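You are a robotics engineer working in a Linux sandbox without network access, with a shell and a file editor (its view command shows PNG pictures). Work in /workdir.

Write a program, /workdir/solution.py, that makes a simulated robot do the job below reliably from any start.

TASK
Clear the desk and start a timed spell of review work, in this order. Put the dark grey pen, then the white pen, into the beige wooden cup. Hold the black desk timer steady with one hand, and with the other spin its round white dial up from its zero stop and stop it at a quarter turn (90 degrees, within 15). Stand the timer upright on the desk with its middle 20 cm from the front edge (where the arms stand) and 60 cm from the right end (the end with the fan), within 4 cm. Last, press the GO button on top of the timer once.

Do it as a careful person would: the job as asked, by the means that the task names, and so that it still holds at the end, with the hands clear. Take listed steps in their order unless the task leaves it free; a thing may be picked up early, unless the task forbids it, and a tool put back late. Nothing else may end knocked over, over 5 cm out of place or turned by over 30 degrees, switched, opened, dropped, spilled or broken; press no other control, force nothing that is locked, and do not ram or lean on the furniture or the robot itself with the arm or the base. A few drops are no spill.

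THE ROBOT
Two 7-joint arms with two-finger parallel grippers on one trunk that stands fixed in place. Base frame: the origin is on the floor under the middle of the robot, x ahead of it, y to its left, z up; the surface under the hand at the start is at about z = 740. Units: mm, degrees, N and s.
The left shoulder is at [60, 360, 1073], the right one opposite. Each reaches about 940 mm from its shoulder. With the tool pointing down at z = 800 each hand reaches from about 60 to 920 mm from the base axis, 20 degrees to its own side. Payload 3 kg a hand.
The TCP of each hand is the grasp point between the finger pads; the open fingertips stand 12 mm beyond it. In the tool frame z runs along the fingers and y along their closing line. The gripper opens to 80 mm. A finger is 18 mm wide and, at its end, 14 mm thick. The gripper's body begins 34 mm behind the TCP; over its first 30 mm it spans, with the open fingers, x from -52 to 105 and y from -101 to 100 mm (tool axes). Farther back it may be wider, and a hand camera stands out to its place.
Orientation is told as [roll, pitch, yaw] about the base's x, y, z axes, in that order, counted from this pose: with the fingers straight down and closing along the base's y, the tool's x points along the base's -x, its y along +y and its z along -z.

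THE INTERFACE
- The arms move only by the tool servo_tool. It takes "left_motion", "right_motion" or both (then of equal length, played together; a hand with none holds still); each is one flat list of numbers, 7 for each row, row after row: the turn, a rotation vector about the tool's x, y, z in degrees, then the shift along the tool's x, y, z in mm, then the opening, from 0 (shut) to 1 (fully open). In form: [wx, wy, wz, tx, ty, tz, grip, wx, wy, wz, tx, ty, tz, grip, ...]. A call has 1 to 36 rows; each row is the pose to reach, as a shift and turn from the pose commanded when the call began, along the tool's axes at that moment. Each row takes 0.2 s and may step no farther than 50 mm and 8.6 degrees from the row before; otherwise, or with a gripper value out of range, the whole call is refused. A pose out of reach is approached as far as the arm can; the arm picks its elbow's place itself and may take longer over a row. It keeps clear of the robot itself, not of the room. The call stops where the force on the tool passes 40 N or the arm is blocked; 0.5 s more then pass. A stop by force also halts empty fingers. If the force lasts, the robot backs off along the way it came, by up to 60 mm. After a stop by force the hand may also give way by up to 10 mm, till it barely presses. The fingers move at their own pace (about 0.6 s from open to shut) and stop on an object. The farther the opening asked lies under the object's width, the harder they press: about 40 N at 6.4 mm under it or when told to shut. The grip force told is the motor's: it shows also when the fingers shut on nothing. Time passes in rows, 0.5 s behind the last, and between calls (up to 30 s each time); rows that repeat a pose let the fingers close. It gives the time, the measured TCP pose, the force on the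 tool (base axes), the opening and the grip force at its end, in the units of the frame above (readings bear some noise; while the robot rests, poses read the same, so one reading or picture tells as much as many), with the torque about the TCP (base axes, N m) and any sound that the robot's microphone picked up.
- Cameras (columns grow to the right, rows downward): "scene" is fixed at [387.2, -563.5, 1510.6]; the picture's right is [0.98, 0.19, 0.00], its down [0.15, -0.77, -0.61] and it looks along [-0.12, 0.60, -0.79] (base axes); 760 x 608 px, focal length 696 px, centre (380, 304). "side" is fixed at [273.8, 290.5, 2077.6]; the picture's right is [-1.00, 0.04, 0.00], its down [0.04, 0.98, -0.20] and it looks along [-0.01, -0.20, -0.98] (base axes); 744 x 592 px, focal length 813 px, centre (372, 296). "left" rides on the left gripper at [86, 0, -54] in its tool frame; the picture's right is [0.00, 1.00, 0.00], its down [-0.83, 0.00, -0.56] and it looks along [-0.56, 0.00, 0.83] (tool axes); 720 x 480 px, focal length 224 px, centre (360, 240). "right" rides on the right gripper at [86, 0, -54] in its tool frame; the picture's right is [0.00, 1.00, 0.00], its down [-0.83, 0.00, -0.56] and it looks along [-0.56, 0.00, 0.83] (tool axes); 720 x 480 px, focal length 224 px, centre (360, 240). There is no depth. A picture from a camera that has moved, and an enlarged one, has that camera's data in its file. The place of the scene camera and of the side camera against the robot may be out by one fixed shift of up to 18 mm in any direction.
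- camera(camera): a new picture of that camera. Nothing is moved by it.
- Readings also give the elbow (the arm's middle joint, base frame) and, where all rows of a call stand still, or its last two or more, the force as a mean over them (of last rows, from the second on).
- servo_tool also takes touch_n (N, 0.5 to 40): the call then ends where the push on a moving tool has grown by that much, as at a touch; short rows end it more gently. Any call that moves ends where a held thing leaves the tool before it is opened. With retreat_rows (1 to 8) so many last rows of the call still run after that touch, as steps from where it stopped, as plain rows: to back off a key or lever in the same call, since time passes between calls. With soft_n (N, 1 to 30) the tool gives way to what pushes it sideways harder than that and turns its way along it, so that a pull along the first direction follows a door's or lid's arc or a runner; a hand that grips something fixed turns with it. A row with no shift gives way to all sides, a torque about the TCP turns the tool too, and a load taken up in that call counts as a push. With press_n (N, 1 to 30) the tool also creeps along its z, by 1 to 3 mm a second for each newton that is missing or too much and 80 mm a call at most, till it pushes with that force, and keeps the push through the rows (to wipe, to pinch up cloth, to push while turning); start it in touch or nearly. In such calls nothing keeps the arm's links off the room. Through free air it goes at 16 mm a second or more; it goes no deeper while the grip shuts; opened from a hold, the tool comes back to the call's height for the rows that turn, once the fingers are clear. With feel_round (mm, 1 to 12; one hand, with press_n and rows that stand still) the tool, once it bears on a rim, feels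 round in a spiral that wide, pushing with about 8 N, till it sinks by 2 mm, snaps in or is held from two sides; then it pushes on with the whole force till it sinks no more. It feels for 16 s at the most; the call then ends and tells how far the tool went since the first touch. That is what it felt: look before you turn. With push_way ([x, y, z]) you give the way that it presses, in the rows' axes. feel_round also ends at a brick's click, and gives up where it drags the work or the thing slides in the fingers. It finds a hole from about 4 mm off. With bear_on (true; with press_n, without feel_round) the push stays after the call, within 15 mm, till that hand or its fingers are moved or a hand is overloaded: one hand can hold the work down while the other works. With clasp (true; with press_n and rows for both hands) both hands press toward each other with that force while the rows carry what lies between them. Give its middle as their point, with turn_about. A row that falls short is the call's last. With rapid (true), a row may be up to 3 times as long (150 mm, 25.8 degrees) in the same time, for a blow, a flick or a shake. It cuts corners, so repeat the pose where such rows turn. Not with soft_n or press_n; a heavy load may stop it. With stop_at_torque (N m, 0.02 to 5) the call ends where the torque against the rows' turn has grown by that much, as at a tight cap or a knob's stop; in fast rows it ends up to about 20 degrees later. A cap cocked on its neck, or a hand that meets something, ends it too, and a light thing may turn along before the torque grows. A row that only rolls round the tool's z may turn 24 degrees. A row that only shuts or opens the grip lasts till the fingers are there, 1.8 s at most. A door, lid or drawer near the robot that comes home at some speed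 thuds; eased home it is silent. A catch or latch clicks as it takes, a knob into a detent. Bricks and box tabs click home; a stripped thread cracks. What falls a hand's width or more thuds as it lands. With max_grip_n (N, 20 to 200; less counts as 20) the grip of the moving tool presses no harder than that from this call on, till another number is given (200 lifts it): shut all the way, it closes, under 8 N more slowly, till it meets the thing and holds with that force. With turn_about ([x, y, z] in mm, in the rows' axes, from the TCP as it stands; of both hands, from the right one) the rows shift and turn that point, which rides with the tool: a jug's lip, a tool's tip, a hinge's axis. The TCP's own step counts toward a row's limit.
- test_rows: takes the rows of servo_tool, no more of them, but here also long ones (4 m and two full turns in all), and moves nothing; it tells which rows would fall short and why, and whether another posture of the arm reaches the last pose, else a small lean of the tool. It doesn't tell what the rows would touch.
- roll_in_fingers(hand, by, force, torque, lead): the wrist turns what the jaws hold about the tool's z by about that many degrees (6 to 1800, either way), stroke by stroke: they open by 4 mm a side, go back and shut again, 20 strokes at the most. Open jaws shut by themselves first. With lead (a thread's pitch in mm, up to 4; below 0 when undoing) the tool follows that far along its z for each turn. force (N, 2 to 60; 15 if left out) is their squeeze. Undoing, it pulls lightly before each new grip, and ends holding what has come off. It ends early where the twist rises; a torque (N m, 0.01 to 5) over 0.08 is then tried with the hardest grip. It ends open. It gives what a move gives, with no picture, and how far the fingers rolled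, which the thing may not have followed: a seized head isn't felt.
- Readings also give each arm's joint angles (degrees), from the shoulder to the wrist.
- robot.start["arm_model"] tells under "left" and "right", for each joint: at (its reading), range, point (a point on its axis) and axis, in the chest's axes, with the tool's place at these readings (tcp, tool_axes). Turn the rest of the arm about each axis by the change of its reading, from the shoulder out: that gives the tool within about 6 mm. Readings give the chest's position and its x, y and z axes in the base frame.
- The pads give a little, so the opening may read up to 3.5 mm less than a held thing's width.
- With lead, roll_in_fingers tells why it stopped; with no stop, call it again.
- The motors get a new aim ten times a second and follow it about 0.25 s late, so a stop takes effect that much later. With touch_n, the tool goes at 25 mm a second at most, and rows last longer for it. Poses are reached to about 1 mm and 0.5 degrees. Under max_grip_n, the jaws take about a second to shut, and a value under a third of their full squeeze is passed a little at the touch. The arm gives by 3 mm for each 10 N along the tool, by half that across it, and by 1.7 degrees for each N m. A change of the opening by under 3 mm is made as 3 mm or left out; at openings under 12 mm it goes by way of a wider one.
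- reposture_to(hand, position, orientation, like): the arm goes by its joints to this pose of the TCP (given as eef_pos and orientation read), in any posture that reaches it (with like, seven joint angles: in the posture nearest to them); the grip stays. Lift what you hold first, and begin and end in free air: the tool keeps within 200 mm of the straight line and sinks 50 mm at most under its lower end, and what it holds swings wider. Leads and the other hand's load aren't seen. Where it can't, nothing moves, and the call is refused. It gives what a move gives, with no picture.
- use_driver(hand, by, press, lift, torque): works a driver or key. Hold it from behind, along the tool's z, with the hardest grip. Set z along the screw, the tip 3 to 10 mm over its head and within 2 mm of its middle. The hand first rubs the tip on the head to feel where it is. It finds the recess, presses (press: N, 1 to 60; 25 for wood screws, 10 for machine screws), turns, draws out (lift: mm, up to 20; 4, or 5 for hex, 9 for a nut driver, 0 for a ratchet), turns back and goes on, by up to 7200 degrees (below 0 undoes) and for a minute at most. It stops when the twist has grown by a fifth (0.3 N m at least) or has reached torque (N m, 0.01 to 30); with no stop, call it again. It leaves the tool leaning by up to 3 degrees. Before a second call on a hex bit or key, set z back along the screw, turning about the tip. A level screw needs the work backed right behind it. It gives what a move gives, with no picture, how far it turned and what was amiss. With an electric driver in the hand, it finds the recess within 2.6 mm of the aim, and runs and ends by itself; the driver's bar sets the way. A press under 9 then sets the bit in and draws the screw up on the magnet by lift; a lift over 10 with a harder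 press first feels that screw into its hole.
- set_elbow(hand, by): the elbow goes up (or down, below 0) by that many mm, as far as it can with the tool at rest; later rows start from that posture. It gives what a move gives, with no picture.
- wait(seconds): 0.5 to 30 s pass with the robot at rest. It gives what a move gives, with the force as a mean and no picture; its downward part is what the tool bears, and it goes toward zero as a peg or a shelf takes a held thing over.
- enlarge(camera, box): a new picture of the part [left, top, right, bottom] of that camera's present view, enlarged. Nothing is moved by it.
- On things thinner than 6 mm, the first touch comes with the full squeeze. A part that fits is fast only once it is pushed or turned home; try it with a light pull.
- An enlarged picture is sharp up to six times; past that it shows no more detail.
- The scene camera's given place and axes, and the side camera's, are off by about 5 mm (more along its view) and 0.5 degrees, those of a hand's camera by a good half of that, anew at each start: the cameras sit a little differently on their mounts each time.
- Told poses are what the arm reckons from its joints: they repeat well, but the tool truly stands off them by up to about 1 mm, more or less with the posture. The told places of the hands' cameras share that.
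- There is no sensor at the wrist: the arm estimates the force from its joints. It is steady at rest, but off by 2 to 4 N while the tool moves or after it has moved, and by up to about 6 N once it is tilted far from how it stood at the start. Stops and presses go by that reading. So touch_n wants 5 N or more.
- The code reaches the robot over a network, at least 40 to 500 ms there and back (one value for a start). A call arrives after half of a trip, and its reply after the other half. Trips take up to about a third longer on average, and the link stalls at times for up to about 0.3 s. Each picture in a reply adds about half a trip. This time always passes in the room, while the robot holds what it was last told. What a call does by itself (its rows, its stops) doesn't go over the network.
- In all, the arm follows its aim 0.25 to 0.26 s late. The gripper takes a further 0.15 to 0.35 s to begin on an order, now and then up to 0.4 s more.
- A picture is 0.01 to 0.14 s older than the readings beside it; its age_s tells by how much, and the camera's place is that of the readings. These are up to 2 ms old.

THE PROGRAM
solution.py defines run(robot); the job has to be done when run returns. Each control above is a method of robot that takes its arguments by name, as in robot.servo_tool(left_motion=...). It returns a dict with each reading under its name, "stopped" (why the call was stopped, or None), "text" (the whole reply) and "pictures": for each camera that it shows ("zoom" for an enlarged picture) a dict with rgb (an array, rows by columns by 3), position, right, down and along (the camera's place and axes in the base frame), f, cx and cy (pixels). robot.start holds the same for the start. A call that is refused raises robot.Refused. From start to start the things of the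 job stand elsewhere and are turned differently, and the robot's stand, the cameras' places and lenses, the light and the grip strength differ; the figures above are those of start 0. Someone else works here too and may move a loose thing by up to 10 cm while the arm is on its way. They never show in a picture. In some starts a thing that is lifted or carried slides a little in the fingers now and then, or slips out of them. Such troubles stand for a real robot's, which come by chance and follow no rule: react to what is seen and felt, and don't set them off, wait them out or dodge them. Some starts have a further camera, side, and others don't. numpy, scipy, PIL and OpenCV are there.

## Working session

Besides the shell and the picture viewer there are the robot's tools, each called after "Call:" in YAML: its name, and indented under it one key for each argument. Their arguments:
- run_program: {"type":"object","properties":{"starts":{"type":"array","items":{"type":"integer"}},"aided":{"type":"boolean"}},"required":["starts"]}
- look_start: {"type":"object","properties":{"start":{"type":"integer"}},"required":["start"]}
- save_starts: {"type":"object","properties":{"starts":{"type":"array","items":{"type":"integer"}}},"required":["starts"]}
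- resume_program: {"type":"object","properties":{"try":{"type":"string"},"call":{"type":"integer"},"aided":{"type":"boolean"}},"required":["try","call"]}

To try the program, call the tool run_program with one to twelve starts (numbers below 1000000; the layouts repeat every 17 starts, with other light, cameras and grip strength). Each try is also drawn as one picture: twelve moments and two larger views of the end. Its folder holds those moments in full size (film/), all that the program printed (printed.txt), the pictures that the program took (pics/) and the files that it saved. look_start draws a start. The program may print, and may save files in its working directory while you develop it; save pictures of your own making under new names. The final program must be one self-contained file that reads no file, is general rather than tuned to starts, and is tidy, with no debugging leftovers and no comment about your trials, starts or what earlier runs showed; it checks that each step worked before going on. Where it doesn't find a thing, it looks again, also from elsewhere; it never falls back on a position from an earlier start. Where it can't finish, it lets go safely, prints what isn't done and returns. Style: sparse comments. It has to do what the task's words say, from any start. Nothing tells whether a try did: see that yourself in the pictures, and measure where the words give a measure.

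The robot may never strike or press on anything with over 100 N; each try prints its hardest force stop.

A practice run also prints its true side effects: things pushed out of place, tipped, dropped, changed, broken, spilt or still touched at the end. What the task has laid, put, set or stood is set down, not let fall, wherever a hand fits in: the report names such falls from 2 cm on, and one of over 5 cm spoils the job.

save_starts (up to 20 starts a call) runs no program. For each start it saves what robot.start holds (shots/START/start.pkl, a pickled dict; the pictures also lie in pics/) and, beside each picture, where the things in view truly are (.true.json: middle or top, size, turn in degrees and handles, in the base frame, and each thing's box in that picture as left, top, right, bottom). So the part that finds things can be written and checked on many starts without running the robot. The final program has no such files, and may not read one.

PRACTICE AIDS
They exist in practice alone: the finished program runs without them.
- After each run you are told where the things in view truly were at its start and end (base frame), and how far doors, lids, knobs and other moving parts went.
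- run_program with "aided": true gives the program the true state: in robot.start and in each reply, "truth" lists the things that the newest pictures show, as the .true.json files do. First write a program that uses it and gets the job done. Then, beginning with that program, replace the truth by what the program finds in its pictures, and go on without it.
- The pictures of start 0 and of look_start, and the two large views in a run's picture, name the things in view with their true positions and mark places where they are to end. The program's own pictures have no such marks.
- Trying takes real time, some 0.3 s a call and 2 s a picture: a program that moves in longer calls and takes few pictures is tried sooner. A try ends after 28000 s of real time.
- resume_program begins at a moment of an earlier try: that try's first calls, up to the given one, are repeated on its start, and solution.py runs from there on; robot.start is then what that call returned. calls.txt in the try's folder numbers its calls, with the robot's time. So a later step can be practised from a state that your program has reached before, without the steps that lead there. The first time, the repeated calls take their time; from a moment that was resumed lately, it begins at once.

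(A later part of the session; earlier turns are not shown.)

View /workdir/v/a.png

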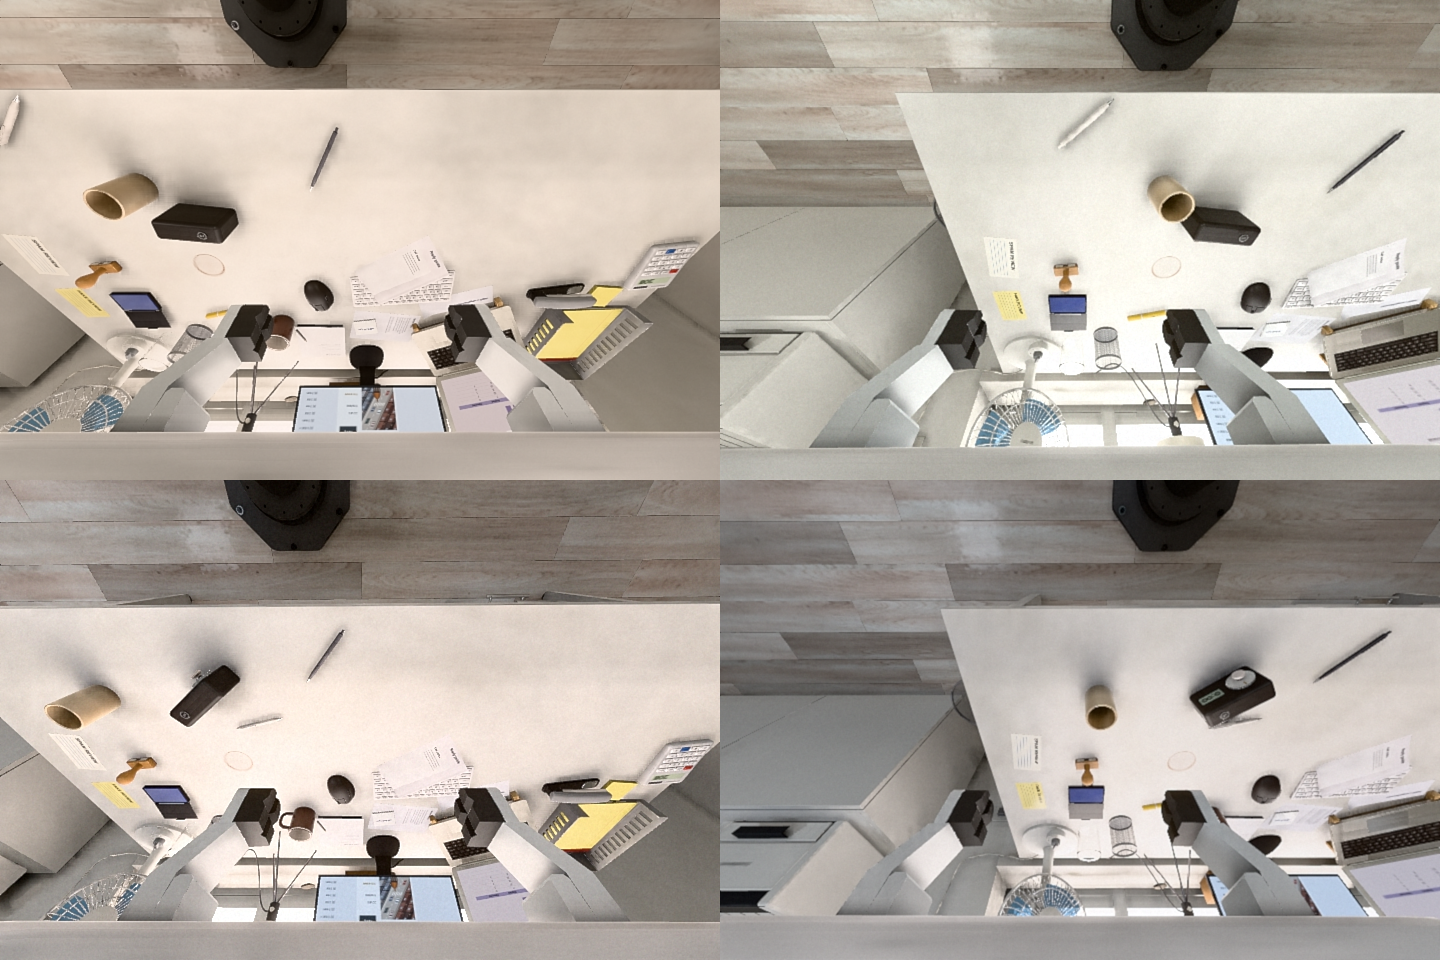

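```bash
cd /workdir; cat dev/v8.py dev/v6.py dev/v5.py; cat dev/t5.py
```

```text
PEN=float(sys.argv[1]); R=[]; ims=[]; rng=np.random.default_rng(1); L=[];SS=[]
for run in RUNS:
    calibrate(run); grip=None
    for f in sorted(glob.glob(run+'/p*.pkl')):
        if 'penhover' in f: grip=None
        if 'heldpen' not in f: continue
        d=load(f)
        if d['extra'] is None: continue
        v=fake(d,run); pen=GREY_PEN if d['extra'][0]==135 else WHITE_PEN; was=d['extra'][1]
        c,a,ly=true_pen(d['truth'],pen); tc=apply(np.linalg.inv(d['tool']),c)
        if grip is None:
            T=standing(apply(v.tool,tc*[1,0,1])+a*rng.uniform(-3,3),bearing(a),pen.width/2); s,grip,_,_=fit_held_pen(v,pen,np.linalg.inv(T)@v.tool,False); T=v.tool@np.linalg.inv(grip); SS.append(s); c0=tc; e0=pen_err(T[:3,3],T[:3,0],c,a)
            ax0=unit(was[0]-was[1]); piv=c0-ax0*((c0-[0,0,4])@ax0); n=0; L.append(e0[0]); continue
        n+=1
        
        t0=time.time(); s,g,sl,tu=fit_held_pen(v,pen,grip,True); t1=time.time()
        way=np.sign(-grip[0,3]); tip=lambda g:apply(np.linalg.inv(g),[way*pen.length/2,0,0])
        ax=unit((tc-piv)*[1,0,1]) if np.linalg.norm(tc-c0)>2.4 else ax0; ttip=tc+ax*pen.length/2; nrm=np.cross(ax,[0,1,0])
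        row=[s*100,(tip(g)-ttip)@ax,(tip(g)-ttip)@nrm,(tip(grip)-ttip)@nrm,sl,tu]; R.append(row)
        if abs(row[2])>6:
            print(f[14:],pen.length,np.array(row),'true',tc-c0)
            im=cv2.resize(d['rgb'][20:410,330:390],None,fx=2,fy=2,interpolation=cv2.INTER_CUBIC); draw(v,im,pen_outline(pen),v.tool@np.linalg.inv(g),k=2,o=(330,20)); ims.append(im)
R=np.array(R); print(len(R),'mean',R.mean(0),'std',R.std(0),'perp pct',np.percentile(abs(R[:,2]),[50,75,90,100]),'lying',np.mean(L).round(1),np.std(L).round(1),np.abs(L).max().round(1),min(SS),R[:,0].min(),t1-t0)
if len(sys.argv)>2: mont(ims[:12],12,'/workdir/v/s.png')
rng=np.random.default_rng(0)
D=[]
for run in RUNS:
    calibrate(run)
    for f in files(run,'penhover'):
        d=load(f)
        if d['extra'] is None: continue
        v=fake(d,run); pen=GREY_PEN if d['extra'][0]==135 else WHITE_PEN; tc,ta,ly=true_pen(d['truth'],pen)
        c,a=d['extra'][1:]
        if np.linalg.norm(c-tc)<10: D.append((f,v,pen,tc,ta,c+rng.uniform(-6,6,3),heading(bearing(a)+rng.uniform(-5,5))))
def variant(views,pen,centre,along,reach,gain,cone,widest):
    gain=gain[0] if pen.dark else gain[1]
    def worth(step):
        w=np.tanh(gain*step)
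        if cone:
            w[:,:5]=np.abs(w[:,:5]); w[:,-5:]=np.abs(w[:,-5:])
        return w
    r=[fit(views,'light',pen_outline(pen,cone),worth,pen_pose(centre,way*along),[0,0,reach,reach,reach,0],count=13,widest=widest) for way in (1,-1)]
    s,T=max(r,key=lambda x:x[0]); return s,T[:3,3],T[:3,0],abs(r[0][0]-r[1][0])
for gain,cone,widest in [((-2.5,12),True,2.5),((-2.5,5),False,2.5),((-2.5,5),True,2.5),((-5,8),True,2)][int(sys.argv[1])::2]:
    R={GREY_PEN:[],WHITE_PEN:[]}
    for f,v,pen,tc,ta,c,a in D:
        s,c2,a2,m=variant([v],pen,c,a,12,gain,cone,widest); R[pen].append([s*100,*pen_err(c2,a2,tc,ta),m*100,a2@ta])
    print(gain,cone,widest)
    for pen in R:
        r=np.array(R[pen]); print('  ',pen.name,len(r),'min',r.min(0)[:5],'med',np.median(r,0)[:5],'max',r.max(0)[:5],'flipped',(r[:,5]<0).sum())
R={GREY_PEN:[],WHITE_PEN:[]};N=[]
for run in RUNS[int(sys.argv[1])::2]:
    calibrate(run); fs=files(run,'survey')
    for k in sorted({0,2,len(fs)-2}):
        if k>=len(fs): continue
        ds=[load(f) for f in fs[k:k+2]]; vs=[fake(d,run) for d in ds]; K=ds[1]['truth']
        g=np.array(K['desk front strip']['top'])+[70,-300,0]; desk=Desk(g[0]-200,g[1]-600)
        for v in vs:
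            v.hide(apply(true_timer(K),TIMER_SKIN),4); v.hide(np.array([*K['wooden pen cup']['centre'][:2],DESK])+CUP_SKIN,4)
        t0=time.time(); F=streaks(vs,desk); t1=time.time(); used=set()
        for pen in R:
            tc,ta,ly=true_pen(K,pen)
            if ly:
                j=int(np.argmin([np.linalg.norm(f[1]-tc) for f in F])); used.add(j)
                e=pen_err(*F[j][1:],tc,ta); R[pen].append([F[j][0],j,*e])
                if abs(e).max()>12 or j>1: print(run[14:],k,pen.name,j,e,[(round(float(f[0]),2),f[1][:2]-[desk.front,desk.end]) for f in F[:3]])
        f=[f for j,f in enumerate(F) if j not in used][0]; N.append([f[0]*10,*(f[1][:2]-[desk.front,desk.end])])
for pen in R:
    r=np.array(R[pen]); print(pen.name,len(r),'min',r.min(0),'med',np.median(r,0),'max',r.max(0),r.std(0))
print(np.array(sorted(N,reverse=True))[:8].round().tolist())
print(t1-t0)
import glob,json,sys
class R: 
    Refused=RuntimeError
def setup(s):
    R.start=pickle.load(open(f'/workdir/shots/{s}/start.pkl','rb'))
    KNOWN.clear()
    for f in glob.glob(f'/workdir/shots/{s}/pics/*.true.json'):
        for t in json.load(open(f))['things']: KNOWN[t['name'] + (str(int(t['size'][0])) if t['name'] == 'pen' else '')] = t
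    job=Job(R); refresh(job)
    top=np.array(KNOWN.get('desk front strip',{'top':[420,250,740.]})['top'])
    job.desk = namedtuple('D', 'goal')(top + [70, -300, 0])
    return job
def explain(job,pen):
    centre, along = job.lying[pen]
    for arm in job.arms:
        for way in (1,-1):
            for lean in (30,5):
                G=pen_grip(centre,way*along,pen,26,lean); path=[shift(0,0,70)@G,G]
                q,e=arm.chain.track([path]); ends = apply(np.linalg.inv(G), centre + np.outer([1, -1], way*along) * pen.length / 2)
                print('   ',arm.side,way,lean,q[0,-1].round(),e.round(),round(arm.room(path,q[0],job.obstacles(),28)),round(job.plan_insertion(arm,ends)[0],1))
if sys.argv[1]=='x':
    job=setup(6); job.in_cup[GREY_PEN]=np.array([[0,15,6.],[0,-30,132]]); explain(job,WHITE_PEN)
else:
    rng=np.random.default_rng(int(sys.argv[1])); bad=0;n=0
    while n<int(sys.argv[2]):
        s=rng.integers(17); job=setup(s); front=job.desk.goal[0]-200
        c=np.array([front+rng.uniform(15,300),rng.uniform(-450,520),744]) if n%2 else job.cup+[*rng.normal(0,70,2),4]
        a=heading(rng.uniform(0,360))
        if nearest(segment(c-a*67,c+a*67),job.obstacles())<10 or c[0]<front+15 or np.abs(apply(np.linalg.inv(job.timer),c)[:2]/[62,22]).max()<1: continue
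        n+=1; job.lying[GREY_PEN]=c,a
        if job.plan_pen(GREY_PEN) is None:
            bad+=1; seg=segment(c-a*67,c+a*67)
            print(s,c.round(),round(bearing(a)),'cup',job.cup[:2],round(nearest(seg,job.obstacles('timer'))),'timer',round(nearest(seg,job.obstacles('cup'))))
    print(bad,'of',n)
```

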